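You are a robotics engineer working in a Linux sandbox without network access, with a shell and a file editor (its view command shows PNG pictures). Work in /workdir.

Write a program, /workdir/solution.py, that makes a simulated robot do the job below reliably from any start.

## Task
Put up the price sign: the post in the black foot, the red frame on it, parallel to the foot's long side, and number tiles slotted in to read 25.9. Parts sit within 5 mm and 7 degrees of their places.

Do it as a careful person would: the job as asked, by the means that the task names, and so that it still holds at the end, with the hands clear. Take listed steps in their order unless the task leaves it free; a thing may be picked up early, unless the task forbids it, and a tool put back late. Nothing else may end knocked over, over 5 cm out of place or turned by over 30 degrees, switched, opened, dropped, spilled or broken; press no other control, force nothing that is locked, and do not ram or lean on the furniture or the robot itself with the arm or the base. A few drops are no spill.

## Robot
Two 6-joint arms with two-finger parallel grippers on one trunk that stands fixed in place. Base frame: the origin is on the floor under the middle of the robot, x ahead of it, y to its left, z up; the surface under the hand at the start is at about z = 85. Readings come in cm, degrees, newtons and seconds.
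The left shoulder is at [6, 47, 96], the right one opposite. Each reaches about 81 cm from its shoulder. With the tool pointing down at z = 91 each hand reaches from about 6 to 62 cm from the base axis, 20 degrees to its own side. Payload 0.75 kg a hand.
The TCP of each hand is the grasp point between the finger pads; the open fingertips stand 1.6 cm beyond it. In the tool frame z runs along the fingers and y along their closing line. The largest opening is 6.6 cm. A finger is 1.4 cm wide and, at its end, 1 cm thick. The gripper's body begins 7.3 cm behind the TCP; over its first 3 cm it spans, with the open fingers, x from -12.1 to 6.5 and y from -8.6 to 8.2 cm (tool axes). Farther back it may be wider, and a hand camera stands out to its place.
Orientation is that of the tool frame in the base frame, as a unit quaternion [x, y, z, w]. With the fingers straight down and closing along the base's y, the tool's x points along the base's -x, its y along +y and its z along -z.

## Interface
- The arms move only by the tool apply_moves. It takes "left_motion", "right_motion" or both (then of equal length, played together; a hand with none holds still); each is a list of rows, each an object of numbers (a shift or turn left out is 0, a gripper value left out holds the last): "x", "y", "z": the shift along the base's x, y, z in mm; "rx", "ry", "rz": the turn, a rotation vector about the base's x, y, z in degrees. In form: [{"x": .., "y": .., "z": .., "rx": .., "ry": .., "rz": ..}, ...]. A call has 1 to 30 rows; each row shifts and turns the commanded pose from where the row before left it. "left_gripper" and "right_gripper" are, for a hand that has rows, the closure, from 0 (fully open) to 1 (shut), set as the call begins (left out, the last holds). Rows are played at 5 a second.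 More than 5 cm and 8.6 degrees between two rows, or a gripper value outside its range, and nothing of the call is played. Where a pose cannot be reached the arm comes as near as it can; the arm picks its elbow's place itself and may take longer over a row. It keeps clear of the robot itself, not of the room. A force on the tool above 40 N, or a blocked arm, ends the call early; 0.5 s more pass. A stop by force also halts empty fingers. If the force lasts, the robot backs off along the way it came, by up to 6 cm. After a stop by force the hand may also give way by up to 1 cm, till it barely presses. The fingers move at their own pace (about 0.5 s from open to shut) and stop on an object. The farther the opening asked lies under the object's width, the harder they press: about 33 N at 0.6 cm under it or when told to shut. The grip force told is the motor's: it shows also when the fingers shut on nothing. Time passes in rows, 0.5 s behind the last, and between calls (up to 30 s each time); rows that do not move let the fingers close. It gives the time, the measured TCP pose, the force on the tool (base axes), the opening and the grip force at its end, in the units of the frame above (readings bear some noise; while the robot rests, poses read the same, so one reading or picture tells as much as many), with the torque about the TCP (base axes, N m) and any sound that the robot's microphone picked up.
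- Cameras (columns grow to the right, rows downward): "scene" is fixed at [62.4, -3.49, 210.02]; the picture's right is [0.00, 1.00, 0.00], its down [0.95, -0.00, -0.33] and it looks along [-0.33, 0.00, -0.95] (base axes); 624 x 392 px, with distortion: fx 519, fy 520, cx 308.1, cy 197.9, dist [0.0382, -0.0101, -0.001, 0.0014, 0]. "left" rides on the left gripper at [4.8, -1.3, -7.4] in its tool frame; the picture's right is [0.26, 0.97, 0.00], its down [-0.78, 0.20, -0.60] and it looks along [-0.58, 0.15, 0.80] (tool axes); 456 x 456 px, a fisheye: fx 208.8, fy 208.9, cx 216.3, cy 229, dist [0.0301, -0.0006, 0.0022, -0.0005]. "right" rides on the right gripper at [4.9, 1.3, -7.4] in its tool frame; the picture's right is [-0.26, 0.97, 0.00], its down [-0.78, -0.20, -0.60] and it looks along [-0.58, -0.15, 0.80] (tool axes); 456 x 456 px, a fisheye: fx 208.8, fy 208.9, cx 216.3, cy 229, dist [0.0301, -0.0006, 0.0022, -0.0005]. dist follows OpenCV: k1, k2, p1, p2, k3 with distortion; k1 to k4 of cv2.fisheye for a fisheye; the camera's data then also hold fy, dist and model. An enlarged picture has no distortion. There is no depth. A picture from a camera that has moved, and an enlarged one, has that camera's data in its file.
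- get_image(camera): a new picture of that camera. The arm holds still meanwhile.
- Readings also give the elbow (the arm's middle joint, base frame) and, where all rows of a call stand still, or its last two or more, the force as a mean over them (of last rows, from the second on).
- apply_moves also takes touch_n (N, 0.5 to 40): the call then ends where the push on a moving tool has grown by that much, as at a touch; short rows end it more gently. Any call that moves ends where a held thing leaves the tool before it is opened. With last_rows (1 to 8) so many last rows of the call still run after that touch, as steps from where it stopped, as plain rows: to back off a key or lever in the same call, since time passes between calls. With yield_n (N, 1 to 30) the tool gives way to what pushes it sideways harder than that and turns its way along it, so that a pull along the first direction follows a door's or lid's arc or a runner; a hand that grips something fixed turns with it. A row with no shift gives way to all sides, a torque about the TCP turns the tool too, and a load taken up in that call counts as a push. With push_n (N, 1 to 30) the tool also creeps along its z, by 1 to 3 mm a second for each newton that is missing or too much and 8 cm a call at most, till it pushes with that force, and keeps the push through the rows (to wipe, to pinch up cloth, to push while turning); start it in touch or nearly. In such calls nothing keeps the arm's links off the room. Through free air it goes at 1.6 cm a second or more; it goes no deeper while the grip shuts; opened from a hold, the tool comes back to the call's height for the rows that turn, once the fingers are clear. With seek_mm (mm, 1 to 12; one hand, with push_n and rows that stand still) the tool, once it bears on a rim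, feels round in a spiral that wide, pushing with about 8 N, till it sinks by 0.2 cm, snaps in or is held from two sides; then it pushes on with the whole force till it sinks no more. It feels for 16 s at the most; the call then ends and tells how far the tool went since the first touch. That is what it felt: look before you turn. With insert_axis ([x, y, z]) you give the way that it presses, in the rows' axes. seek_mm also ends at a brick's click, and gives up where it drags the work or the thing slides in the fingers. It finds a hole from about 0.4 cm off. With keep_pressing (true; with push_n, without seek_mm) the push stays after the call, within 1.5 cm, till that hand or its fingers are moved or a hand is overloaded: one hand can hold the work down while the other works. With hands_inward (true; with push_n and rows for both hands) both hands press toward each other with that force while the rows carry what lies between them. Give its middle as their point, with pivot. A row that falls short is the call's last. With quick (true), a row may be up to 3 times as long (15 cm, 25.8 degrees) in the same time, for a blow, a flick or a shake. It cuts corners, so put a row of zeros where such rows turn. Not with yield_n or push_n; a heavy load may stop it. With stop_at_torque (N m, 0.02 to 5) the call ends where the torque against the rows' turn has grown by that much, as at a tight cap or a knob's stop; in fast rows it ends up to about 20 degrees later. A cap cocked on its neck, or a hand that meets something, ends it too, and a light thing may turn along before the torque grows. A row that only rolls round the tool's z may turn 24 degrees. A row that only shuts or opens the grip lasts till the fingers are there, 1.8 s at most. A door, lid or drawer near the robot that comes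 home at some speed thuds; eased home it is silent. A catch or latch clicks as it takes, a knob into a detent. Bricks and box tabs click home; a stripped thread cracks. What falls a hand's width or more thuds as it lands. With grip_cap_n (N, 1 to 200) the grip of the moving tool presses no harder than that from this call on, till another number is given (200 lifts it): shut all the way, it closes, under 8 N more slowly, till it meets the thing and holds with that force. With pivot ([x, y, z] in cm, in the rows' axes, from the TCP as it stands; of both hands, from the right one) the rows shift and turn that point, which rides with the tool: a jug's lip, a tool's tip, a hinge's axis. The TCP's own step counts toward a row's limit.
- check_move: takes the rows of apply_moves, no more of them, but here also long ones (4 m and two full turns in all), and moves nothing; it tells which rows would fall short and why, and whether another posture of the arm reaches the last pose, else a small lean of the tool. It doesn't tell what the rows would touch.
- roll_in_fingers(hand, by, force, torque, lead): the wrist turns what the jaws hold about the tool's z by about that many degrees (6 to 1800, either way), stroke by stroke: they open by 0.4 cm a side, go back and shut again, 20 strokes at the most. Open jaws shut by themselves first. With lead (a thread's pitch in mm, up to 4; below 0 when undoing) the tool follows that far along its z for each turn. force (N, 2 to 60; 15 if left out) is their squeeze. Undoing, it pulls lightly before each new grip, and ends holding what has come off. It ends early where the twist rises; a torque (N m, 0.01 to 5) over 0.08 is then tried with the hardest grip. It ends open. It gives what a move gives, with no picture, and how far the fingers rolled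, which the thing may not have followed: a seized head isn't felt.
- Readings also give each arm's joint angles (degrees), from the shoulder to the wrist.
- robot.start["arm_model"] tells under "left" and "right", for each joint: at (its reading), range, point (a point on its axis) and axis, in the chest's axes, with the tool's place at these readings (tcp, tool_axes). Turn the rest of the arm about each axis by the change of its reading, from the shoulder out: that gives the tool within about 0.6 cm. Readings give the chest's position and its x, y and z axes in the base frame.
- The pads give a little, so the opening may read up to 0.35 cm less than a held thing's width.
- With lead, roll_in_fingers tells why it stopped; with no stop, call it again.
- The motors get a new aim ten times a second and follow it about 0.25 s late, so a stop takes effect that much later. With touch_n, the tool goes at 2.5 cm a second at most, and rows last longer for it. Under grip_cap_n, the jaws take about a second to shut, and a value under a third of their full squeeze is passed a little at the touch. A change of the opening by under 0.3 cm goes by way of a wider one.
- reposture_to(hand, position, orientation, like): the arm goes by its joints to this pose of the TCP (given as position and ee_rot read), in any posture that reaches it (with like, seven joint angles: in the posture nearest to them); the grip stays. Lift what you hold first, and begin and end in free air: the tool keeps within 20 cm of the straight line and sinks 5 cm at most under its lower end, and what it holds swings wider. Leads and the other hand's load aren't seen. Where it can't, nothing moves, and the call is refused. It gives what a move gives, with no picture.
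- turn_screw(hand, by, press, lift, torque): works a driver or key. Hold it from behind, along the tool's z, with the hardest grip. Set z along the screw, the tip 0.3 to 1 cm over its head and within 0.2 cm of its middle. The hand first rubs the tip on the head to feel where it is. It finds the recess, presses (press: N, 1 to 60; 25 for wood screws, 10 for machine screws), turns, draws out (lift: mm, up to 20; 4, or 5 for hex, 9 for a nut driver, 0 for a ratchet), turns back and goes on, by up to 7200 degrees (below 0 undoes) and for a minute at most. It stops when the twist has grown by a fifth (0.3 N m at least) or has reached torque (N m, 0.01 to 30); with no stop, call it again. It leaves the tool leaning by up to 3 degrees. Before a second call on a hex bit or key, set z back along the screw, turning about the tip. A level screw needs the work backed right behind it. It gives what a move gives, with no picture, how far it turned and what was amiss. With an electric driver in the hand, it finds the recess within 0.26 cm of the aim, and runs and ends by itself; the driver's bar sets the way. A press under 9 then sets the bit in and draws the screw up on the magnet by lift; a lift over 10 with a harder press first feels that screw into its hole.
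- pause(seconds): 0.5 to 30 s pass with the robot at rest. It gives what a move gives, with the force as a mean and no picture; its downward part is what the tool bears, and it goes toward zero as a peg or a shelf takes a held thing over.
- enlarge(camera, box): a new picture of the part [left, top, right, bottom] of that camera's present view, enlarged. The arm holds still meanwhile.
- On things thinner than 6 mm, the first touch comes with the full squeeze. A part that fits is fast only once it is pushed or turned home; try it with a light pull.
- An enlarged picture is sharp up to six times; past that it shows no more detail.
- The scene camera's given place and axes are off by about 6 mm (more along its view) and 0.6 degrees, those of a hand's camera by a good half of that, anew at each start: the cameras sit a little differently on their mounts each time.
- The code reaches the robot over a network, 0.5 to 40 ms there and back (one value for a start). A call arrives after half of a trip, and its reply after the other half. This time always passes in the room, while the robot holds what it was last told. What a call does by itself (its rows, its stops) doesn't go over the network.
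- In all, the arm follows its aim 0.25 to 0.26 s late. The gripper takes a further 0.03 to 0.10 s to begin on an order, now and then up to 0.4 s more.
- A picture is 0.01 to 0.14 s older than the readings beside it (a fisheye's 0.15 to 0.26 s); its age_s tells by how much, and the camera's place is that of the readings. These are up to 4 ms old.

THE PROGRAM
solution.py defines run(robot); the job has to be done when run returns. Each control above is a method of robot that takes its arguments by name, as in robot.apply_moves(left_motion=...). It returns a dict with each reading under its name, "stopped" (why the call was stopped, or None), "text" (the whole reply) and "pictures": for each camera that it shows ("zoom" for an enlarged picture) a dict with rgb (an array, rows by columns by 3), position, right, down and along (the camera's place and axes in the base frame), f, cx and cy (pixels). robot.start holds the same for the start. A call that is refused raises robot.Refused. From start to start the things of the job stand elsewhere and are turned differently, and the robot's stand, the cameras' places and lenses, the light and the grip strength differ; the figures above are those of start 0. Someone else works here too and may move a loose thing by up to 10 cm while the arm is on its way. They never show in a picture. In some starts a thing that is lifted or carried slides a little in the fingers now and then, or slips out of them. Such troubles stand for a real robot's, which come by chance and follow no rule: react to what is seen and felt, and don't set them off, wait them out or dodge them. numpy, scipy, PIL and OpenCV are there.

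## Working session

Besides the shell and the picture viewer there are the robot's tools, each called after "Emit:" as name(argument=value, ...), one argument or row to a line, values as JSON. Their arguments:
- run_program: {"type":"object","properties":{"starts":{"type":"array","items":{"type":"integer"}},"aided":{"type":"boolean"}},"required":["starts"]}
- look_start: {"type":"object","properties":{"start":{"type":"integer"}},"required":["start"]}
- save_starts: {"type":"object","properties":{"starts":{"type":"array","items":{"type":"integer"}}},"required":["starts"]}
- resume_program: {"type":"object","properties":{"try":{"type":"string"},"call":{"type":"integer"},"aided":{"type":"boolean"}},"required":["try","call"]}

Start 0 reads:
t: 0.0
left_position: [30.9, 17.31, 106.26]
left_ee_rot: [0.001, 1.0, 0.008, -0.006]
left_force: [0.4, -0.5, -1.2]
left_moment: [0.02, 0.0, -0.04]
left_gripper_width: 6.6
left_grip_force: 0.0
left_joint angles: [50.0, 6.2, 0.0, 81.8, 0.0, 93.2, 49.8]
left_elbow: [12.01, 40.17, 125.33]
right_position: [27.84, -7.5, 106.1]
right_ee_rot: [-0.003, 1.0, -0.01, -0.006]
right_force: [-0.1, -0.3, 0.3]
right_moment: [-0.01, -0.02, 0.02]
right_gripper_width: 6.6
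right_grip_force: 0.0
right_joint angles: [61.0, 19.9, 0.0, 62.6, 0.1, 98.8, 60.6]
right_elbow: [13.94, -33.36, 122.41]
chest position: [-0.0, -0.0, 95.99]
chest axes: [[1.0, -0.0002, 0.0], [0.0002, 1.0, 0.0], [0.0, 0.0, 1.0]]
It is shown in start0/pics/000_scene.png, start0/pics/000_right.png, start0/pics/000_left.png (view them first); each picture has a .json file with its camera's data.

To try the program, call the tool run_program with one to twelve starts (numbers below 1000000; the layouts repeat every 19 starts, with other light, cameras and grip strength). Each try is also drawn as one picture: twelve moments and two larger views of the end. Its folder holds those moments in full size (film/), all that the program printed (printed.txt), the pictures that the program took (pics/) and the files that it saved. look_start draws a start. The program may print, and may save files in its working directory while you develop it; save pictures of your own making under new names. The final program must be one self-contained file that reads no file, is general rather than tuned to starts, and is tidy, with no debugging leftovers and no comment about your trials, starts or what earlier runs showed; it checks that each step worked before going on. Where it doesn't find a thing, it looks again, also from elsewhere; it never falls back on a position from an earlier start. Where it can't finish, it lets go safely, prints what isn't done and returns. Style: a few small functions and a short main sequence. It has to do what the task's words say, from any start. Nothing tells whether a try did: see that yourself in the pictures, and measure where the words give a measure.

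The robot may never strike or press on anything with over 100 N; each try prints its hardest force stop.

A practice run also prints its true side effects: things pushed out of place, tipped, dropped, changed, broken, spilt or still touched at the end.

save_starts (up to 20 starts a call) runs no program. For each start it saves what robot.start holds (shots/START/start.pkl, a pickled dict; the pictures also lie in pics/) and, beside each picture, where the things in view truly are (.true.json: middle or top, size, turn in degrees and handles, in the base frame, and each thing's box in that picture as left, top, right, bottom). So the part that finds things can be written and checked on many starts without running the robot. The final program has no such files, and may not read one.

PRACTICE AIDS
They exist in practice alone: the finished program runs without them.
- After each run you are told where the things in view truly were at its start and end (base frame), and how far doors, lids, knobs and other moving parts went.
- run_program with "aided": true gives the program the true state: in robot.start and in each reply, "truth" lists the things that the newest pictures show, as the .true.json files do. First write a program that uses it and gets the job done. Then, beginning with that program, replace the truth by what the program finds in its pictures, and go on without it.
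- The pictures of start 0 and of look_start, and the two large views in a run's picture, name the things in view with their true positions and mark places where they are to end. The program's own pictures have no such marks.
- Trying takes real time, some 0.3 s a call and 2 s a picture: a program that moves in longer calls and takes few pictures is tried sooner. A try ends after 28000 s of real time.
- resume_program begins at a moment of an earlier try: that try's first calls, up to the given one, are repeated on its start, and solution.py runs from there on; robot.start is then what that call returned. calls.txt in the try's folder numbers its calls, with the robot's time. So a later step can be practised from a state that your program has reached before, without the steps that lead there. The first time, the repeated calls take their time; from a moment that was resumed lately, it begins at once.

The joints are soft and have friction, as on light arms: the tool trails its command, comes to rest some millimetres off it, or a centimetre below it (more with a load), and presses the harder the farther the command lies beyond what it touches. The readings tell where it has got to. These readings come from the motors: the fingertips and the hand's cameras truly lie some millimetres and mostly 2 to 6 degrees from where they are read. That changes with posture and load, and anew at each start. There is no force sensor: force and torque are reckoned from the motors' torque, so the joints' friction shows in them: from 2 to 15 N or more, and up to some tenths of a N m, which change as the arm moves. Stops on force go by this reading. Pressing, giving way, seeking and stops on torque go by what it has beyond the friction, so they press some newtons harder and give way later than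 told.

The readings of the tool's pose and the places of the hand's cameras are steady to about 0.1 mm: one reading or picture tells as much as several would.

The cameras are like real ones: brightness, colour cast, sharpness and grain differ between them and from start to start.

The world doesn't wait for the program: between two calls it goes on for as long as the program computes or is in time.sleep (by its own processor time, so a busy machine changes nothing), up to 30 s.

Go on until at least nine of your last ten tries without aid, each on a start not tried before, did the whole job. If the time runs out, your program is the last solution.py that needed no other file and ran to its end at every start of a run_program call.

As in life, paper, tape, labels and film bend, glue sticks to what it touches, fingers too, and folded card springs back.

```bash
cd /workdir; ls -laR . | head -50; cat start0/pics/*.json; nproc; free -g; python3 -c "import cv2,scipy,numpy,sys;print(cv2.__version__,scipy.__version__,numpy.__version__,sys.version)"; pip list 2>/dev/null
```

```text
.:
total 16
drwxr-xr-x  4 agent agent 4096 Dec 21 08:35 .
drwxr-xr-x 22 root  root  4096 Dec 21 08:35 ..
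drwxr-xr-x  2 agent agent 4096 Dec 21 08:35 pics
drwxr-xr-x  3 agent agent 4096 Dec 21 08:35 start0

./pics:
total 8
drwxr-xr-x 2 agent agent 4096 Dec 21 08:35 .
drwxr-xr-x 4 agent agent 4096 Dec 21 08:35 ..

./start0:
total 12
drwxr-xr-x 3 agent agent 4096 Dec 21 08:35 .
drwxr-xr-x 4 agent agent 4096 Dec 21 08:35 ..
drwxr-xr-x 2 agent agent 4096 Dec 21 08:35 pics

./start0/pics:
total 836
drwxr-xr-x 2 agent agent   4096 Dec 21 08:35 .
drwxr-xr-x 3 agent agent   4096 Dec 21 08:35 ..
-rw-r--r-- 1 agent agent    271 Jan  1  1970 000_left.json
-rw-r--r-- 1 agent agent 255237 Jan  1  1970 000_left.png
-rw-r--r-- 1 agent agent    274 Jan  1  1970 000_right.json
-rw-r--r-- 1 agent agent 277492 Jan  1  1970 000_right.png
-rw-r--r-- 1 agent agent    269 Jan  1  1970 000_scene.json
-rw-r--r-- 1 agent agent 298990 Jan  1  1970 000_scene.png
{"position": [26.08, 16.06, 113.75], "right": [-0.254, 0.967, 0.0206], "down": [0.7843, 0.1935, 0.5894], "along": [0.5659, 0.1658, -0.8076], "f": 208.8, "cx": 216.3, "cy": 229.0, "fy": 208.9, "dist": [0.0301, -0.0006, 0.0022, -0.0005], "model": "fisheye", "age_s": 0.169}{"position": [22.97, -6.1, 113.53], "right": [0.2492, 0.9682, -0.0211], "down": [0.7847, -0.1891, 0.5904], "along": [0.5675, -0.1638, -0.8068], "f": 208.8, "cx": 216.3, "cy": 229.0, "fy": 208.9, "dist": [0.0301, -0.0006, 0.0022, -0.0005], "model": "fisheye", "age_s": 0.225}{"position": [62.4, -3.49, 210.02], "right": [0.0045, 1.0, 0.0], "down": [0.9451, -0.0043, -0.3267], "along": [-0.3267, 0.0015, -0.9451], "f": 519.0, "cx": 308.1, "cy": 197.9, "fy": 520.0, "dist": [0.0382, -0.0101, -0.001, 0.0014, 0], "model": "radial", "age_s": 0.023}2
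               total        used        free      shared  buff/cache   available
Mem:               3           0           3           0           0           3
Swap:              0           0           0
4.12.0 1.16.1 2.3.5 3.13.15 (main, Aug  5 2026, 12:25:43) [GCC 15.3.0]
```

View /workdir/start0/pics/000_scene.png

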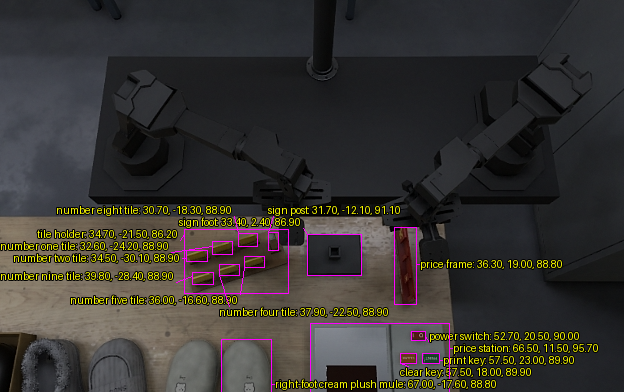

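View /workdir/start0/pics/000_right.png

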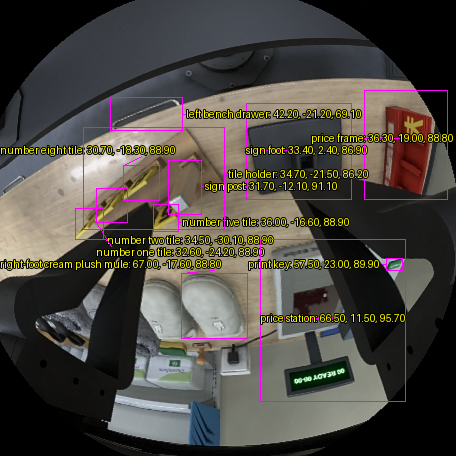

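View /workdir/start0/pics/000_left.png

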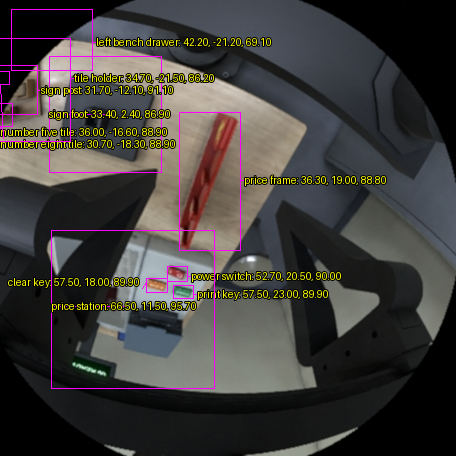

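Emit:
save_starts(
  starts=[0,1,2,3,4,5,6,7,8,9,10,11,12,13,14,15,16,17,18],
)

```text
shots/0: start.pkl, pics/000_scene.true.json, pics/000_right.true.json, pics/000_left.true.json
shots/1: start.pkl, pics/000_scene.true.json, pics/000_right.true.json, pics/000_left.true.json
shots/2: start.pkl, pics/000_scene.true.json, pics/000_right.true.json, pics/000_left.true.json
shots/3: start.pkl, pics/000_scene.true.json, pics/000_right.true.json, pics/000_left.true.json
shots/4: start.pkl, pics/000_scene.true.json, pics/000_right.true.json, pics/000_left.true.json
shots/5: start.pkl, pics/000_scene.true.json, pics/000_right.true.json, pics/000_left.true.json
shots/6: start.pkl, pics/000_scene.true.json, pics/000_right.true.json, pics/000_left.true.json
shots/7: start.pkl, pics/000_scene.true.json, pics/000_right.true.json, pics/000_left.true.json
shots/8: start.pkl, pics/000_scene.true.json, pics/000_right.true.json, pics/000_left.true.json
shots/9: start.pkl, pics/000_scene.true.json, pics/000_right.true.json, pics/000_left.true.json
shots/10: start.pkl, pics/000_scene.true.json, pics/000_right.true.json, pics/000_left.true.json
shots/11: start.pkl, pics/000_scene.true.json, pics/000_right.true.json, pics/000_left.true.json
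shots/12: start.pkl, pics/000_scene.true.json, pics/000_right.true.json, pics/000_left.true.json
shots/13: start.pkl, pics/000_scene.true.json, pics/000_right.true.json, pics/000_left.true.json
shots/14: start.pkl, pics/000_scene.true.json, pics/000_right.true.json, pics/000_left.true.json
shots/15: start.pkl, pics/000_scene.true.json, pics/000_right.true.json, pics/000_left.true.json
shots/16: start.pkl, pics/000_scene.true.json, pics/000_right.true.json, pics/000_left.true.json
shots/17: start.pkl, pics/000_scene.true.json, pics/000_right.true.json, pics/000_left.true.json
shots/18: start.pkl, pics/000_scene.true.json, pics/000_right.true.json, pics/000_left.true.json
```

```bash
cd /workdir; ls -R shots/0; cat shots/0/pics/000_scene.true.json; echo; python3 -c "
import pickle
s=pickle.load(open('shots/0/start.pkl','rb'))
for k,v in s.items():
    if k=='pictures':
        for c,p in v.items(): print(c,{a:(b if a!='rgb' else b.shape) for a,b in p.items()})
    else: print(k,':',v)
"
```

```text
shots/0:
pics
start.pkl

shots/0/pics:
000_left.json
000_left.png
000_left.true.json
000_right.json
000_right.png
000_right.true.json
000_scene.json
000_scene.png
000_scene.true.json
{"time_s": 0.0, "things": [{"name": "sign foot", "centre": [33.4, 2.4, 86.9], "size": [13.0, 10.0, 3.8], "yaw": 90.0, "tilt": 0, "foot_top_z": [85.0, 88.8], "box": [307, 234, 361, 275]}, {"name": "sign post", "centre": [31.7, -12.1, 91.1], "size": [1.6, 1.6, 11.0], "yaw": -72.0, "tilt": 0, "foot_top_z": [85.6, 96.6], "box": [268, 232, 278, 250]}, {"name": "price frame", "centre": [36.3, 19.0, 88.8], "size": [17.6, 2.4, 7.7], "yaw": 3.0, "tilt": 0, "foot_top_z": [85.0, 92.7], "box": [394, 227, 416, 304]}, {"name": "number two tile", "centre": [34.5, -30.1, 88.9], "size": [4.0, 0.4, 6.6], "yaw": -72.0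, "tilt": 0, "foot_top_z": [85.6, 92.2], "box": [186, 250, 207, 261]}, {"name": "number five tile", "centre": [36.0, -16.6, 88.9], "size": [4.0, 0.4, 6.6], "yaw": -72.0, "tilt": 0, "foot_top_z": [85.6, 92.2], "box": [244, 256, 264, 267]}, {"name": "number nine tile", "centre": [39.8, -28.4, 88.9], "size": [4.0, 0.4, 6.6], "yaw": -72.0, "tilt": 0, "foot_top_z": [85.6, 92.2], "box": [192, 272, 213, 284]}, {"name": "number eight tile", "centre": [30.7, -18.3, 88.9], "size": [4.0, 0.4, 6.6], "yaw": -72.0, "tilt": 0, "foot_top_z": [85.6, 92.2], "box": [238, 233, 257, 246]}, {"name": "number one tile", "centre": [32.6, -24.2, 88.9], "size": [4.0, 0.4, 6.6], "yaw": -72.0, "tilt": 0, "foot_top_z": [85.6, 92.2], "box": [212, 241, 232, 254]}, {"name": "number four tile", "centre": [37.9, -22.5, 88.9], "size": [4.0, 0.4, 6.6], "yaw": -72.0, "tilt": 0, "foot_top_z": [85.6, 92.2], "box": [219, 264, 239, 275]}, {"name": "tile holder", "centre": [34.7, -21.5, 86.2], "size": [23.6, 9.2, 2.4], "yaw": -72.0, "tilt": 0, "foot_top_z": [85.0, 87.4], "box": [184, 229, 288, 293]}, {"name": "power switch", "centre": [52.7, 20.5, 90.0], "handles": [[52.7, 20.4, 90.4]], "moves": "turns", "axis": [1.0, 0.0, 0.0], "pivot": [52.7, 20.5, 89.8], "now": 10.0, "shut_open": [-10.0, 10.0], "box": [411, 331, 425, 340]}, {"name": "clear key", "centre": [57.5, 18.0, 89.9], "handles": [[57.5, 18.0, 90.2]], "moves": "slides", "axis": [0.0, 0.0, -1.0], "now": -0.0, "shut_open": [0.0, 0.3], "box": [400, 353, 416, 363]}, {"name": "print key", "centre": [57.5, 23.0, 89.9], "handles": [[57.5, 23.0, 90.2]], "moves": "slides", "axis": [0.0, 0.0, -1.0], "now": -0.0, "shut_open": [0.0, 0.3], "box": [422, 353, 439, 363]}, {"name": "price station", "centre": [66.5, 11.5, 95.7], "size": [30.0, 33.0, 21.5], "yaw": -90.0, "tilt":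 0, "foot_top_z": [85.0, 106.5], "box": [310, 323, 449, 396]}, {"name": "left bench drawer", "centre": [42.2, -21.2, 69.1], "handles": [[22.3, -21.2, 73.0]], "moves": "slides", "axis": [-1.0, 0.0, 0.0], "now": 0.0, "shut_open": [0.0, 38.0]}, {"name": "right-foot cream plush mule", "centre": [67.0, -17.6, 88.8], "size": [11.0, 27.3, 7.5], "yaw": -87.0, "tilt": 0, "foot_top_z": [85.0, 92.5], "box": [221, 339, 271, 396]}]}
stopped : None
text : t: 0.0
left_position: [30.9, 17.31, 106.26]
left_ee_rot: [0.001, 1.0, 0.008, -0.006]
left_force: [0.4, -0.5, -1.2]
left_moment: [0.02, 0.0, -0.04]
left_gripper_width: 6.6
left_grip_force: 0.0
left_joint angles: [50.0, 6.2, 0.0, 81.8, 0.0, 93.2, 49.8]
left_elbow: [12.01, 40.17, 125.33]
right_position: [27.84, -7.5, 106.1]
right_ee_rot: [-0.003, 1.0, -0.01, -0.006]
right_force: [-0.1, -0.3, 0.3]
right_moment: [-0.01, -0.02, 0.02]
right_gripper_width: 6.6
right_grip_force: 0.0
right_joint angles: [61.0, 19.9, 0.0, 62.6, 0.1, 98.8, 60.6]
right_elbow: [13.94, -33.36, 122.41]
chest position: [-0.0, -0.0, 95.99]
chest axes: [[1.0, -0.0002, 0.0], [0.0002, 1.0, 0.0], [0.0, 0.0, 1.0]]
t : 0.0
left_position : [30.9, 17.31, 106.26]
left_ee_rot : [0.001, 1.0, 0.008, -0.006]
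left_force : [0.4, -0.5, -1.2]
left_moment : [0.02, 0.0, -0.04]
left_gripper_width : 6.6
left_grip_force : 0.0
left_joint angles : [50.0, 6.2, 0.0, 81.8, 0.0, 93.2, 49.8]
left_elbow : [12.01, 40.17, 125.33]
right_position : [27.84, -7.5, 106.1]
right_ee_rot : [-0.003, 1.0, -0.01, -0.006]
right_force : [-0.1, -0.3, 0.3]
right_moment : [-0.01, -0.02, 0.02]
right_gripper_width : 6.6
right_grip_force : 0.0
right_joint angles : [61.0, 19.9, 0.0, 62.6, 0.1, 98.8, 60.6]
right_elbow : [13.94, -33.36, 122.41]
chest position : [-0.0, -0.0, 95.99]
chest axes : [[1.0, -0.0002, 0.0], [0.0002, 1.0, 0.0], [0.0, 0.0, 1.0]]
scene {'position': array([ 62.4 ,  -3.49, 210.02]), 'right': array([0.0045, 1.    , 0.    ]), 'down': array([ 0.9451, -0.0043, -0.3267]), 'along': array([-0.3267,  0.0015, -0.9451]), 'f': 519.0, 'cx': 308.1, 'cy': 197.9, 'fy': 520.0, 'dist': array([ 0.0382, -0.0101, -0.001 ,  0.0014,  0.    ]), 'model': 'radial', 'age_s': 0.023, 'rgb': (392, 624, 3)}
right {'position': array([ 22.97,  -6.1 , 113.53]), 'right': array([ 0.2492,  0.9682, -0.0211]), 'down': array([ 0.7847, -0.1891,  0.5904]), 'along': array([ 0.5675, -0.1638, -0.8068]), 'f': 208.8, 'cx': 216.3, 'cy': 229.0, 'fy': 208.9, 'dist': array([ 0.0301, -0.0006,  0.0022, -0.0005]), 'model': 'fisheye', 'age_s': 0.225, 'rgb': (456, 456, 3)}
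left {'position': array([ 26.08,  16.06, 113.75]), 'right': array([-0.254 ,  0.967 ,  0.0206]), 'down': array([0.7843, 0.1935, 0.5894]), 'along': array([ 0.5659,  0.1658, -0.8076]), 'f': 208.8, 'cx': 216.3, 'cy': 229.0, 'fy': 208.9, 'dist': array([ 0.0301, -0.0006,  0.0022, -0.0005]), 'model': 'fisheye', 'age_s': 0.169, 'rgb': (456, 456, 3)}
arm_model : {'left': {'at': [50.01, 6.22, 0.01, 81.78, -0.01, 93.22, 49.84], 'range': [[-175.0, 175.0], [-104.0, 70.0], [0.0, 0.0], [2.0, 178.0], [-175.0, 175.0], [-105.0, 126.0], [-175.0, 175.0]], 'point': [[6.0, 47.0, -4.81], [6.0, 47.0, 0.0], [6.0, 47.0, 0.0], [11.89, 39.98, 29.18], [24.74, 24.66, 29.88], [31.16, 17.01, 30.23], [31.02, 17.18, 19.75]], 'axis': [[0.0, 0.0, -1.0], [0.7661, 0.6427, 0.0], [0.0, 0.0, 0.0], [0.7661, 0.6427, 0.0], [-0.6423, 0.7656, -0.0349], [0.7661, 0.6427, 0.0002], [0.0135, -0.0165, 0.9998]], 'slides': [False, False, False, False, False, False, False], 'tcp': [30.9, 17.34, 10.26], 'tool_axes': [[-0.9999, 0.002, 0.0128], [0.0022, 0.9999, 0.0165], [-0.0127, 0.0165, -0.9998]]}, 'right': {'at': [61.02, 19.95, 0.0, 62.57, 0.08, 98.8, 60.63], 'range': [[-175.0, 175.0], [-104.0, 70.0], [0.0, 0.0], [2.0, 178.0], [-175.0, 175.0], [-105.0, 126.0], [-175.0, 175.0]], 'point': [[6.0, -47.0, -4.8], [6.0, -47.0, 0.0], [6.0, -47.0, 0.0], [13.67, -33.15, 26.17], [23.28, -15.8, 28.78], [28.08, -7.13, 30.08], [27.95, -7.33, 19.61]], 'axis': [[0.0, 0.0, 1.0], [-0.8748, 0.4845, 0.0], [0.0, 0.0, 0.0], [-0.8748, 0.4845, 0.0], [0.4804, 0.8673, 0.1303], [-0.8749, 0.4844, 0.0014], [-0.0123, -0.0193, -0.9997]], 'slides': [False, False, False, False, False, False, False], 'tcp': [27.85, -7.52, 10.11], 'tool_axes': [[-0.9999, -0.006, 0.0117], [-0.0062, 0.9998, -0.0193], [-0.0115, -0.0193, -0.9997]]}}
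```

```bash
cd /workdir; mkdir -p tmp; python3 -c "
import pickle,json,numpy as np,cv2
ims=[]
for i in range(19):
    s=pickle.load(open(f'shots/{i}/start.pkl','rb'))
    t=json.load(open(f'shots/{i}/pics/000_scene.true.json'))['things']
    print('---',i,s['left_position'],s['right_position'],s['chest position'],s['pictures']['scene']['position'],s['pictures']['scene']['f'], s['pictures']['scene']['rgb'].shape)
    for x in t:
        if any(k in x['name'] for k in ['sign','frame','tile','station']): print('   ',x['name'],x['centre'],x.get('size'),x.get('yaw'),x.get('tilt'))
        else: print('       [',x['name'],x['centre'],x.get('size'),']')
    ims.append(s['pictures']['scene']['rgb'])
for k in range(0,19,6):
    g=ims[k:k+6]
    while len(g)<6: g.append(np.zeros_like(g[0]))
    m=np.vstack([np.hstack(g[j:j+2]) for j in (0,2,4)])
    cv2.imwrite(f'tmp/scenes{k}.png',m[...,::-1])
"
```

```text
--- 0 [30.9, 17.31, 106.26] [27.84, -7.5, 106.1] [-0.0, -0.0, 95.99] [ 62.4   -3.49 210.02] 519.0 (392, 624, 3)
    sign foot [33.4, 2.4, 86.9] [13.0, 10.0, 3.8] 90.0 0
    sign post [31.7, -12.1, 91.1] [1.6, 1.6, 11.0] -72.0 0
    price frame [36.3, 19.0, 88.8] [17.6, 2.4, 7.7] 3.0 0
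    number two tile [34.5, -30.1, 88.9] [4.0, 0.4, 6.6] -72.0 0
    number five tile [36.0, -16.6, 88.9] [4.0, 0.4, 6.6] -72.0 0
    number nine tile [39.8, -28.4, 88.9] [4.0, 0.4, 6.6] -72.0 0
    number eight tile [30.7, -18.3, 88.9] [4.0, 0.4, 6.6] -72.0 0
    number one tile [32.6, -24.2, 88.9] [4.0, 0.4, 6.6] -72.0 0
    number four tile [37.9, -22.5, 88.9] [4.0, 0.4, 6.6] -72.0 0
    tile holder [34.7, -21.5, 86.2] [23.6, 9.2, 2.4] -72.0 0
       [ power switch [52.7, 20.5, 90.0] None ]
       [ clear key [57.5, 18.0, 89.9] None ]
       [ print key [57.5, 23.0, 89.9] None ]
    price station [66.5, 11.5, 95.7] [30.0, 33.0, 21.5] -90.0 0
       [ left bench drawer [42.2, -21.2, 69.1] None ]
       [ right-foot cream plush mule [67.0, -17.6, 88.8] [11.0, 27.3, 7.5] ]
--- 1 [27.27, 9.79, 106.19] [31.47, -16.03, 106.25] [0.01, -0.01, 96.0] [ 41.01 -21.26 180.48] 467.6 (392, 624, 3)
    sign foot [39.3, -0.8, 86.9] [13.0, 10.0, 3.8] 47.0 0
    sign post [31.0, -16.5, 91.1] [1.6, 1.6, 11.0] -85.0 0
    price frame [39.1, 18.7, 88.8] [17.6, 2.4, 7.7] -80.0 0
    number two tile [29.6, -34.7, 88.9] [4.0, 0.4, 6.6] -85.0 0
    number five tile [34.2, -21.9, 88.9] [4.0, 0.4, 6.6] -85.0 0
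    number nine tile [35.2, -34.2, 88.9] [4.0, 0.4, 6.6] -85.0 0
    number eight tile [28.6, -22.3, 88.9] [4.0, 0.4, 6.6] -85.0 0
    number four tile [34.7, -28.0, 88.9] [4.0, 0.4, 6.6] -85.0 0
    number one tile [29.1, -28.5, 88.9] [4.0, 0.4, 6.6] -85.0 0
    tile holder [31.8, -26.3, 86.2] [23.6, 9.2, 2.4] -85.0 0
       [ power switch [52.7, 20.5, 90.0] None ]
       [ clear key [57.5, 18.0, 89.9] None ]
       [ print key [57.5, 23.0, 89.9] None ]
       [ right-foot cream plush mule [67.0, -17.6, 88.8] [11.0, 27.3, 7.5] ]
       [ left bench drawer [42.2, -21.2, 69.1] None ]
       [ left-foot cream plush mule [67.0, -29.9, 88.7] [11.0, 27.3, 7.3] ]
--- 2 [31.08, 17.02, 106.27] [26.58, -11.4, 109.83] [-0.0, -0.0, 96.01] [ 40.23 -11.47 183.08] 356.7 (392, 624, 3)
    sign foot [38.8, 0.5, 86.9] [13.0, 10.0, 3.8] 86.0 0
    sign post [36.9, -15.0, 91.1] [1.6, 1.6, 11.0] -82.0 0
    price frame [39.4, 22.1, 88.8] [17.6, 2.4, 7.7] -47.0 0
    number two tile [36.7, -33.2, 88.9] [4.0, 0.4, 6.6] -82.0 0
    number five tile [40.5, -20.1, 88.9] [4.0, 0.4, 6.6] -82.0 0
    number nine tile [42.2, -32.4, 88.9] [4.0, 0.4, 6.6] -82.0 0
    number eight tile [34.9, -20.9, 88.9] [4.0, 0.4, 6.6] -82.0 0
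    number one tile [35.8, -27.1, 88.9] [4.0, 0.4, 6.6] -82.0 0
       [ power switch [52.7, 25.5, 90.0] None ]
    number four tile [41.4, -26.3, 88.9] [4.0, 0.4, 6.6] -82.0 0
    tile holder [38.3, -24.7, 86.2] [23.6, 9.2, 2.4] -82.0 0
       [ clear key [57.5, 23.0, 89.9] None ]
       [ print key [57.5, 28.0, 89.9] None ]
    price station [66.5, 16.5, 95.7] [30.0, 33.0, 21.5] -90.0 0
       [ left bench drawer [42.2, -16.2, 69.1] None ]
       [ right-foot cream plush mule [67.0, -12.6, 88.8] [11.0, 27.3, 7.5] ]
--- 3 [28.69, 3.67, 106.11] [31.67, -27.33, 111.94] [-0.0, -0.01, 96.0] [ 52.6   -7.23 181.91] 519.0 (392, 624, 3)
    sign foot [35.0, -7.7, 86.9] [13.0, 10.0, 3.8] -164.0 0
    sign post [43.8, -26.6, 91.1] [1.6, 1.6, 11.0] -101.0 0
    price frame [39.9, 7.6, 88.8] [17.6, 2.4, 7.7] 28.0 0
    number two tile [37.5, -43.7, 88.9] [4.0, 0.4, 6.6] -101.0 0
    number five tile [45.4, -32.7, 88.9] [4.0, 0.4, 6.6] -101.0 0
    number nine tile [43.0, -44.8, 88.9] [4.0, 0.4, 6.6] -101.0 0
    number eight tile [40.0, -31.6, 88.9] [4.0, 0.4, 6.6] -101.0 0
    number one tile [38.7, -37.6, 88.9] [4.0, 0.4, 6.6] -101.0 0
    number four tile [44.2, -38.7, 88.9] [4.0, 0.4, 6.6] -101.0 0
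    tile holder [41.9, -36.2, 86.2] [23.6, 9.2, 2.4] -101.0 0
       [ power switch [52.7, 10.5, 90.0] None ]
       [ clear key [57.5, 8.0, 89.9] None ]
       [ print key [57.5, 13.0, 89.9] None ]
       [ right-foot cream plush mule [67.0, -27.6, 88.8] [11.0, 27.3, 7.5] ]
       [ left-foot cream plush mule [67.0, -39.9, 88.7] [11.0, 27.3, 7.3] ]
    price station [66.5, 1.5, 95.7] [30.0, 33.0, 21.5] -90.0 0
--- 4 [26.52, 11.75, 109.54] [26.69, -11.04, 106.2] [-0.01, -0.01, 95.99] [ 53.9  -15.   177.98] 470.4 (392, 624, 3)
    sign foot [36.1, 0.0, 86.9] [13.0, 10.0, 3.8] -17.0 0
    sign post [30.7, -15.5, 91.1] [1.6, 1.6, 11.0] -63.0 0
    price frame [36.2, 19.2, 88.8] [17.6, 2.4, 7.7] 19.0 0
    number two tile [36.3, -32.8, 88.9] [4.0, 0.4, 6.6] -63.0 0
    number five tile [35.7, -19.3, 88.9] [4.0, 0.4, 6.6] -63.0 0
    number nine tile [41.3, -30.3, 88.9] [4.0, 0.4, 6.6] -63.0 0
    number eight tile [30.7, -21.8, 88.9] [4.0, 0.4, 6.6] -63.0 0
    number one tile [33.5, -27.3, 88.9] [4.0, 0.4, 6.6] -63.0 0
    number four tile [38.5, -24.8, 88.9] [4.0, 0.4, 6.6] -63.0 0
    tile holder [35.1, -24.3, 86.2] [23.6, 9.2, 2.4] -63.0 0
       [ power switch [52.7, 20.5, 90.0] None ]
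       [ clear key [57.5, 18.0, 89.9] None ]
       [ print key [57.5, 23.0, 89.9] None ]
       [ left bench drawer [42.2, -21.2, 69.1] None ]
       [ right-foot cream plush mule [67.0, -17.6, 88.8] [11.0, 27.3, 7.5] ]
--- 5 [28.14, 6.93, 106.14] [29.27, -20.02, 114.56] [-0.0, 0.01, 96.0] [ 42.33  -7.59 178.98] 519.0 (392, 624, 3)
    sign foot [31.7, -2.5, 86.9] [13.0, 10.0, 3.8] 173.0 0
    sign post [38.5, -19.3, 91.1] [1.6, 1.6, 11.0] -86.0 0
    price frame [43.1, 3.1, 88.8] [17.6, 2.4, 7.7] -91.0 0
    number two tile [37.1, -37.5, 88.9] [4.0, 0.4, 6.6] -86.0 0
    number five tile [41.7, -24.7, 88.9] [4.0, 0.4, 6.6] -86.0 0
    number nine tile [42.6, -37.0, 88.9] [4.0, 0.4, 6.6] -86.0 0
    number eight tile [36.1, -25.1, 88.9] [4.0, 0.4, 6.6] -86.0 0
    number one tile [36.6, -31.3, 88.9] [4.0, 0.4, 6.6] -86.0 0
       [ power switch [52.7, 15.5, 90.0] None ]
    number four tile [42.2, -30.9, 88.9] [4.0, 0.4, 6.6] -86.0 0
    tile holder [39.2, -29.1, 86.2] [23.6, 9.2, 2.4] -86.0 0
       [ clear key [57.5, 13.0, 89.9] None ]
       [ print key [57.5, 18.0, 89.9] None ]
    price station [66.5, 6.5, 95.7] [30.0, 33.0, 21.5] -90.0 0
--- 6 [27.89, 21.92, 115.29] [28.55, -3.63, 108.48] [0.0, 0.0, 96.01] [ 38.51 -10.94 181.06] 385.0 (392, 624, 3)
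    sign foot [38.5, 7.9, 86.9] [13.0, 10.0, 3.8] 69.0 0
    sign post [33.9, -8.9, 91.1] [1.6, 1.6, 11.0] -57.0 0
    price frame [36.8, 26.4, 88.8] [17.6, 2.4, 7.7] 149.0 0
    number two tile [41.4, -25.4, 88.9] [4.0, 0.4, 6.6] -57.0 0
    number five tile [39.3, -12.0, 88.9] [4.0, 0.4, 6.6] -57.0 0
    number nine tile [46.1, -22.3, 88.9] [4.0, 0.4, 6.6] -57.0 0
    number eight tile [34.6, -15.1, 88.9] [4.0, 0.4, 6.6] -57.0 0
    number one tile [38.0, -20.3, 88.9] [4.0, 0.4, 6.6] -57.0 0
    number four tile [42.7, -17.2, 88.9] [4.0, 0.4, 6.6] -57.0 0
    tile holder [39.3, -17.0, 86.2] [23.6, 9.2, 2.4] -57.0 0
       [ power switch [52.7, 30.5, 90.0] None ]
       [ clear key [57.5, 28.0, 89.9] None ]
       [ print key [57.5, 33.0, 89.9] None ]
       [ left bench drawer [42.2, -11.2, 69.1] None ]
       [ right-foot cream plush mule [67.0, -7.6, 88.8] [11.0, 27.3, 7.5] ]
--- 7 [27.22, 10.05, 106.17] [29.78, -19.18, 109.7] [0.01, -0.01, 96.0] [ 17.93 -35.68 214.57] 519.0 (392, 624, 3)
    sign foot [31.6, 3.8, 86.9] [13.0, 10.0, 3.8] -27.0 0
    sign post [39.9, -17.6, 91.1] [1.6, 1.6, 11.0] -97.0 0
    price frame [44.6, -1.8, 88.8] [17.6, 2.4, 7.7] -102.0 0
    number two tile [34.9, -35.1, 88.9] [4.0, 0.4, 6.6] -97.0 0
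    number five tile [42.0, -23.5, 88.9] [4.0, 0.4, 6.6] -97.0 0
    number nine tile [40.5, -35.8, 88.9] [4.0, 0.4, 6.6] -97.0 0
    number eight tile [36.4, -22.8, 88.9] [4.0, 0.4, 6.6] -97.0 0
    number one tile [35.7, -29.0, 88.9] [4.0, 0.4, 6.6] -97.0 0
    number four tile [41.2, -29.6, 88.9] [4.0, 0.4, 6.6] -97.0 0
    tile holder [38.7, -27.3, 86.2] [23.6, 9.2, 2.4] -97.0 0
       [ power switch [52.7, 15.5, 90.0] None ]
       [ clear key [57.5, 13.0, 89.9] None ]
       [ print key [57.5, 18.0, 89.9] None ]
       [ right-foot cream plush mule [67.0, -22.6, 88.8] [11.0, 27.3, 7.5] ]
       [ left bench drawer [42.2, -26.2, 69.1] None ]
    price station [66.5, 6.5, 95.7] [30.0, 33.0, 21.5] -90.0 0
--- 8 [31.85, 15.38, 106.21] [28.19, -5.99, 106.13] [0.01, 0.01, 96.0] [ 46.52  12.52 177.42] 406.8 (392, 624, 3)
    sign foot [45.5, 5.8, 86.9] [13.0, 10.0, 3.8] 84.0 0
    sign post [40.4, -9.1, 91.1] [1.6, 1.6, 11.0] -87.0 0
    price frame [49.4, 21.9, 88.8] [17.6, 2.4, 7.7] 168.0 0
    number two tile [38.4, -27.3, 88.9] [4.0, 0.4, 6.6] -87.0 0
    number five tile [43.4, -14.6, 88.9] [4.0, 0.4, 6.6] -87.0 0
    number nine tile [44.0, -27.0, 88.9] [4.0, 0.4, 6.6] -87.0 0
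    number eight tile [37.8, -14.9, 88.9] [4.0, 0.4, 6.6] -87.0 0
    number one tile [38.1, -21.1, 88.9] [4.0, 0.4, 6.6] -87.0 0
    tile holder [40.8, -18.9, 86.2] [23.6, 9.2, 2.4] -87.0 0
    number four tile [43.7, -20.8, 88.9] [4.0, 0.4, 6.6] -87.0 0
       [ power switch [62.7, 30.5, 90.0] None ]
       [ clear key [67.5, 28.0, 89.9] None ]
       [ print key [67.5, 33.0, 89.9] None ]
       [ left bench drawer [52.2, -11.2, 69.1] None ]
--- 9 [26.79, 10.98, 111.28] [32.12, -14.73, 106.25] [0.01, 0.01, 95.99] [ 48.34 -39.49 207.14] 519.0 (392, 624, 3)
    sign foot [31.6, 8.2, 86.9] [13.0, 10.0, 3.8] -79.0 0
    sign post [35.0, -10.7, 91.1] [1.6, 1.6, 11.0] -68.0 0
    price frame [44.5, 3.3, 88.8] [17.6, 2.4, 7.7] -102.0 0
    number two tile [39.3, -28.4, 88.9] [4.0, 0.4, 6.6] -68.0 0
    number five tile [39.8, -14.8, 88.9] [4.0, 0.4, 6.6] -68.0 0
    number nine tile [44.4, -26.3, 88.9] [4.0, 0.4, 6.6] -68.0 0
    number eight tile [34.6, -16.9, 88.9] [4.0, 0.4, 6.6] -68.0 0
    number one tile [36.9, -22.7, 88.9] [4.0, 0.4, 6.6] -68.0 0
    number four tile [42.1, -20.5, 88.9] [4.0, 0.4, 6.6] -68.0 0
    tile holder [38.7, -19.7, 86.2] [23.6, 9.2, 2.4] -68.0 0
       [ left bench drawer [42.2, -11.2, 69.1] None ]
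       [ left-foot cream plush mule [67.0, -19.9, 88.7] [11.0, 27.3, 7.3] ]
       [ right-foot cream plush mule [67.0, -7.6, 88.8] [11.0, 27.3, 7.5] ]
       [ power switch [52.7, 30.5, 90.0] None ]
       [ clear key [57.5, 28.0, 89.9] None ]
       [ print key [57.5, 33.0, 89.9] None ]
--- 10 [30.92, 17.27, 111.68] [27.72, -7.9, 106.15] [-0.0, -0.0, 96.0] [ 28.52 -14.77 182.18] 389.4 (392, 624, 3)
    sign foot [37.7, 1.8, 86.9] [13.0, 10.0, 3.8] 145.0 0
    sign post [33.2, -13.4, 91.1] [1.6, 1.6, 11.0] -85.0 0
    price frame [37.5, 21.2, 88.8] [17.6, 2.4, 7.7] 4.0 0
    number two tile [32.0, -31.5, 88.9] [4.0, 0.4, 6.6] -85.0 0
    number five tile [36.4, -18.7, 88.9] [4.0, 0.4, 6.6] -85.0 0
    number nine tile [37.5, -31.0, 88.9] [4.0, 0.4, 6.6] -85.0 0
    number eight tile [30.9, -19.2, 88.9] [4.0, 0.4, 6.6] -85.0 0
    number one tile [31.4, -25.4, 88.9] [4.0, 0.4, 6.6] -85.0 0
    number four tile [37.0, -24.9, 88.9] [4.0, 0.4, 6.6] -85.0 0
    tile holder [34.0, -23.1, 86.2] [23.6, 9.2, 2.4] -85.0 0
       [ power switch [52.7, 25.5, 90.0] None ]
       [ clear key [57.5, 23.0, 89.9] None ]
       [ print key [57.5, 28.0, 89.9] None ]
       [ left bench drawer [42.2, -16.2, 69.1] None ]
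    price station [66.5, 16.5, 95.7] [30.0, 33.0, 21.5] -90.0 0
       [ right-foot cream plush mule [67.0, -12.6, 88.8] [11.0, 27.3, 7.5] ]
--- 11 [28.21, 6.24, 106.07] [28.54, -75.57, 109.13] [0.01, -0.0, 96.0] [ 56.16 -31.83 197.93] 427.3 (392, 624, 3)
    sign foot [45.9, -7.1, 86.9] [13.0, 10.0, 3.8] 97.0 0
    sign post [51.8, -23.2, 91.1] [1.6, 1.6, 11.0] -106.0 0
    price frame [47.0, 13.7, 88.8] [17.6, 2.4, 7.7] 149.0 0
    number two tile [44.0, -39.7, 88.9] [4.0, 0.4, 6.6] -106.0 0
    number five tile [52.9, -29.4, 88.9] [4.0, 0.4, 6.6] -106.0 0
    number nine tile [49.4, -41.3, 88.9] [4.0, 0.4, 6.6] -106.0 0
       [ power switch [62.7, 15.5, 90.0] None ]
    number eight tile [47.5, -27.8, 88.9] [4.0, 0.4, 6.6] -106.0 0
       [ clear key [67.5, 13.0, 89.9] None ]
       [ print key [67.5, 18.0, 89.9] None ]
--- 12 [27.86, 7.94, 106.05] [21.07, -69.05, 111.36] [-0.01, 0.01, 96.0] [ 52.79 -48.87 190.09] 436.5 (392, 624, 3)
    sign foot [41.6, -8.3, 86.9] [13.0, 10.0, 3.8] -101.0 0
    sign post [54.0, -26.1, 91.1] [1.6, 1.6, 11.0] -96.0 0
    price frame [45.9, 6.0, 88.8] [17.6, 2.4, 7.7] -179.0 0
    number two tile [49.5, -43.8, 88.9] [4.0, 0.4, 6.6] -96.0 0
    number five tile [56.3, -32.0, 88.9] [4.0, 0.4, 6.6] -96.0 0
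    number nine tile [55.1, -44.3, 88.9] [4.0, 0.4, 6.6] -96.0 0
       [ power switch [62.7, 10.5, 90.0] None ]
       [ clear key [67.5, 8.0, 89.9] None ]
       [ print key [67.5, 13.0, 89.9] None ]
--- 13 [30.65, 17.74, 106.29] [27.99, -6.91, 106.13] [-0.01, -0.01, 96.01] [ 46.1   21.01 176.27] 519.0 (392, 624, 3)
    sign foot [38.1, 4.7, 86.9] [13.0, 10.0, 3.8] 170.0 0
    sign post [35.8, -6.5, 91.1] [1.6, 1.6, 11.0] -78.0 0
    price frame [36.6, 22.1, 88.8] [17.6, 2.4, 7.7] -45.0 0
    number two tile [36.9, -24.6, 88.9] [4.0, 0.4, 6.6] -78.0 0
    number five tile [39.7, -11.3, 88.9] [4.0, 0.4, 6.6] -78.0 0
    number nine tile [42.4, -23.5, 88.9] [4.0, 0.4, 6.6] -78.0 0
    number eight tile [34.3, -12.5, 88.9] [4.0, 0.4, 6.6] -78.0 0
    number one tile [35.6, -18.6, 88.9] [4.0, 0.4, 6.6] -78.0 0
    number four tile [41.1, -17.4, 88.9] [4.0, 0.4, 6.6] -78.0 0
    tile holder [37.9, -16.0, 86.2] [23.6, 9.2, 2.4] -78.0 0
       [ power switch [52.7, 30.5, 90.0] None ]
       [ clear key [57.5, 28.0, 89.9] None ]
       [ print key [57.5, 33.0, 89.9] None ]
       [ left bench drawer [42.2, -11.2, 69.1] None ]
    price station [66.5, 21.5, 95.7] [30.0, 33.0, 21.5] -90.0 0
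       [ right-foot cream plush mule [67.0, -7.6, 88.8] [11.0, 27.3, 7.5] ]
--- 14 [32.16, 14.78, 106.13] [28.0, -6.95, 108.58] [0.01, 0.01, 96.0] [ 35.24 -13.83 175.5 ] 408.4 (392, 624, 3)
    sign foot [49.1, 10.0, 86.9] [13.0, 10.0, 3.8] 154.0 0
    sign post [47.4, -5.3, 91.1] [1.6, 1.6, 11.0] -105.0 0
    price frame [37.6, 11.6, 88.8] [17.6, 2.4, 7.7] 86.0 0
    number two tile [39.9, -21.9, 88.9] [4.0, 0.4, 6.6] -105.0 0
    number five tile [48.6, -11.4, 88.9] [4.0, 0.4, 6.6] -105.0 0
    number nine tile [45.3, -23.4, 88.9] [4.0, 0.4, 6.6] -105.0 0
    number eight tile [43.2, -9.9, 88.9] [4.0, 0.4, 6.6] -105.0 0
    number one tile [41.6, -15.9, 88.9] [4.0, 0.4, 6.6] -105.0 0
    number four tile [47.0, -17.4, 88.9] [4.0, 0.4, 6.6] -105.0 0
    tile holder [44.8, -14.7, 86.2] [23.6, 9.2, 2.4] -105.0 0
       [ power switch [62.7, 30.5, 90.0] None ]
       [ clear key [67.5, 28.0, 89.9] None ]
       [ print key [67.5, 33.0, 89.9] None ]
--- 15 [27.41, 9.48, 106.18] [32.9, -71.36, 105.19] [0.01, -0.0, 96.01] [ 42.65 -50.09 194.53] 519.0 (392, 624, 3)
    sign foot [43.4, 0.4, 86.9] [13.0, 10.0, 3.8] 164.0 0
    sign post [41.4, -12.3, 91.1] [1.6, 1.6, 11.0] -82.0 0
    price frame [46.0, 18.9, 88.8] [17.6, 2.4, 7.7] -122.0 0
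    number two tile [41.1, -30.5, 88.9] [4.0, 0.4, 6.6] -82.0 0
    number five tile [44.9, -17.5, 88.9] [4.0, 0.4, 6.6] -82.0 0
    number nine tile [46.7, -29.7, 88.9] [4.0, 0.4, 6.6] -82.0 0
    number eight tile [39.4, -18.2, 88.9] [4.0, 0.4, 6.6] -82.0 0
    number one tile [40.3, -24.4, 88.9] [4.0, 0.4, 6.6] -82.0 0
    tile holder [42.7, -22.0, 86.2] [23.6, 9.2, 2.4] -82.0 0
    number four tile [45.8, -23.6, 88.9] [4.0, 0.4, 6.6] -82.0 0
       [ right bench drawer [52.2, -63.9, 69.1] None ]
       [ power switch [62.7, 25.5, 90.0] None ]
--- 16 [27.01, 10.37, 106.15] [32.27, -72.04, 105.26] [0.0, 0.0, 95.99] [ 51.87 -18.28 199.28] 446.9 (392, 624, 3)
    sign foot [49.9, 0.4, 86.9] [13.0, 10.0, 3.8] 33.0 0
    sign post [48.8, -17.3, 91.1] [1.6, 1.6, 11.0] -98.0 0
    price frame [48.9, 20.1, 88.8] [17.6, 2.4, 7.7] 24.0 0
    number two tile [43.4, -34.7, 88.9] [4.0, 0.4, 6.6] -98.0 0
    number five tile [50.8, -23.3, 88.9] [4.0, 0.4, 6.6] -98.0 0
    number nine tile [48.9, -35.5, 88.9] [4.0, 0.4, 6.6] -98.0 0
       [ power switch [62.7, 20.5, 90.0] None ]
    number eight tile [45.2, -22.4, 88.9] [4.0, 0.4, 6.6] -98.0 0
       [ right bench drawer [52.2, -68.9, 69.1] None ]
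       [ clear key [67.5, 18.0, 89.9] None ]
--- 17 [26.78, 10.88, 106.19] [31.85, -15.22, 106.15] [-0.01, -0.0, 96.01] [ 53.13 -11.86 176.6 ] 477.6 (392, 624, 3)
    sign foot [37.8, 0.6, 86.9] [13.0, 10.0, 3.8] -6.0 0
    sign post [44.9, -12.6, 91.1] [1.6, 1.6, 11.0] -103.0 0
    price frame [37.1, 14.8, 88.8] [17.6, 2.4, 7.7] -177.0 0
    number two tile [38.2, -29.5, 88.9] [4.0, 0.4, 6.6] -103.0 0
    number five tile [46.4, -18.7, 88.9] [4.0, 0.4, 6.6] -103.0 0
    number nine tile [43.6, -30.8, 88.9] [4.0, 0.4, 6.6] -103.0 0
    number eight tile [40.9, -17.5, 88.9] [4.0, 0.4, 6.6] -103.0 0
    number one tile [39.5, -23.5, 88.9] [4.0, 0.4, 6.6] -103.0 0
    number four tile [45.0, -24.7, 88.9] [4.0, 0.4, 6.6] -103.0 0
    tile holder [42.7, -22.2, 86.2] [23.6, 9.2, 2.4] -103.0 0
       [ power switch [52.7, 25.5, 90.0] None ]
       [ clear key [57.5, 23.0, 89.9] None ]
       [ print key [57.5, 28.0, 89.9] None ]
       [ right-foot cream plush mule [67.0, -12.6, 88.8] [11.0, 27.3, 7.5] ]
       [ left bench drawer [42.2, -16.2, 69.1] None ]
       [ left-foot cream plush mule [67.0, -25.0, 88.7] [11.0, 27.3, 7.3] ]
--- 18 [35.99, 21.39, 106.18] [27.77, -7.86, 106.13] [0.0, 0.02, 96.0] [ 57.97  32.79 209.61] 519.0 (392, 624, 3)
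    sign foot [37.0, 1.0, 86.9] [13.0, 10.0, 3.8] -178.0 0
    sign post [37.4, -13.1, 91.1] [1.6, 1.6, 11.0] -83.0 0
    price frame [38.7, 25.2, 88.8] [17.6, 2.4, 7.7] -162.0 0
    number two tile [37.0, -31.3, 88.9] [4.0, 0.4, 6.6] -83.0 0
    number five tile [40.9, -18.2, 88.9] [4.0, 0.4, 6.6] -83.0 0
    number nine tile [42.6, -30.5, 88.9] [4.0, 0.4, 6.6] -83.0 0
    number eight tile [35.4, -19.0, 88.9] [4.0, 0.4, 6.6] -83.0 0
       [ power switch [52.7, 25.5, 90.0] None ]
    number one tile [36.2, -25.1, 88.9] [4.0, 0.4, 6.6] -83.0 0
       [ clear key [57.5, 23.0, 89.9] None ]
    number four tile [41.7, -24.4, 88.9] [4.0, 0.4, 6.6] -83.0 0
    tile holder [38.7, -22.8, 86.2] [23.6, 9.2, 2.4] -83.0 0
       [ print key [57.5, 28.0, 89.9] None ]
    price station [66.5, 16.5, 95.7] [30.0, 33.0, 21.5] -90.0 0
       [ left bench drawer [42.2, -16.2, 69.1] None ]
       [ printer lid [74.9, 25.5, 93.9] None ]
```

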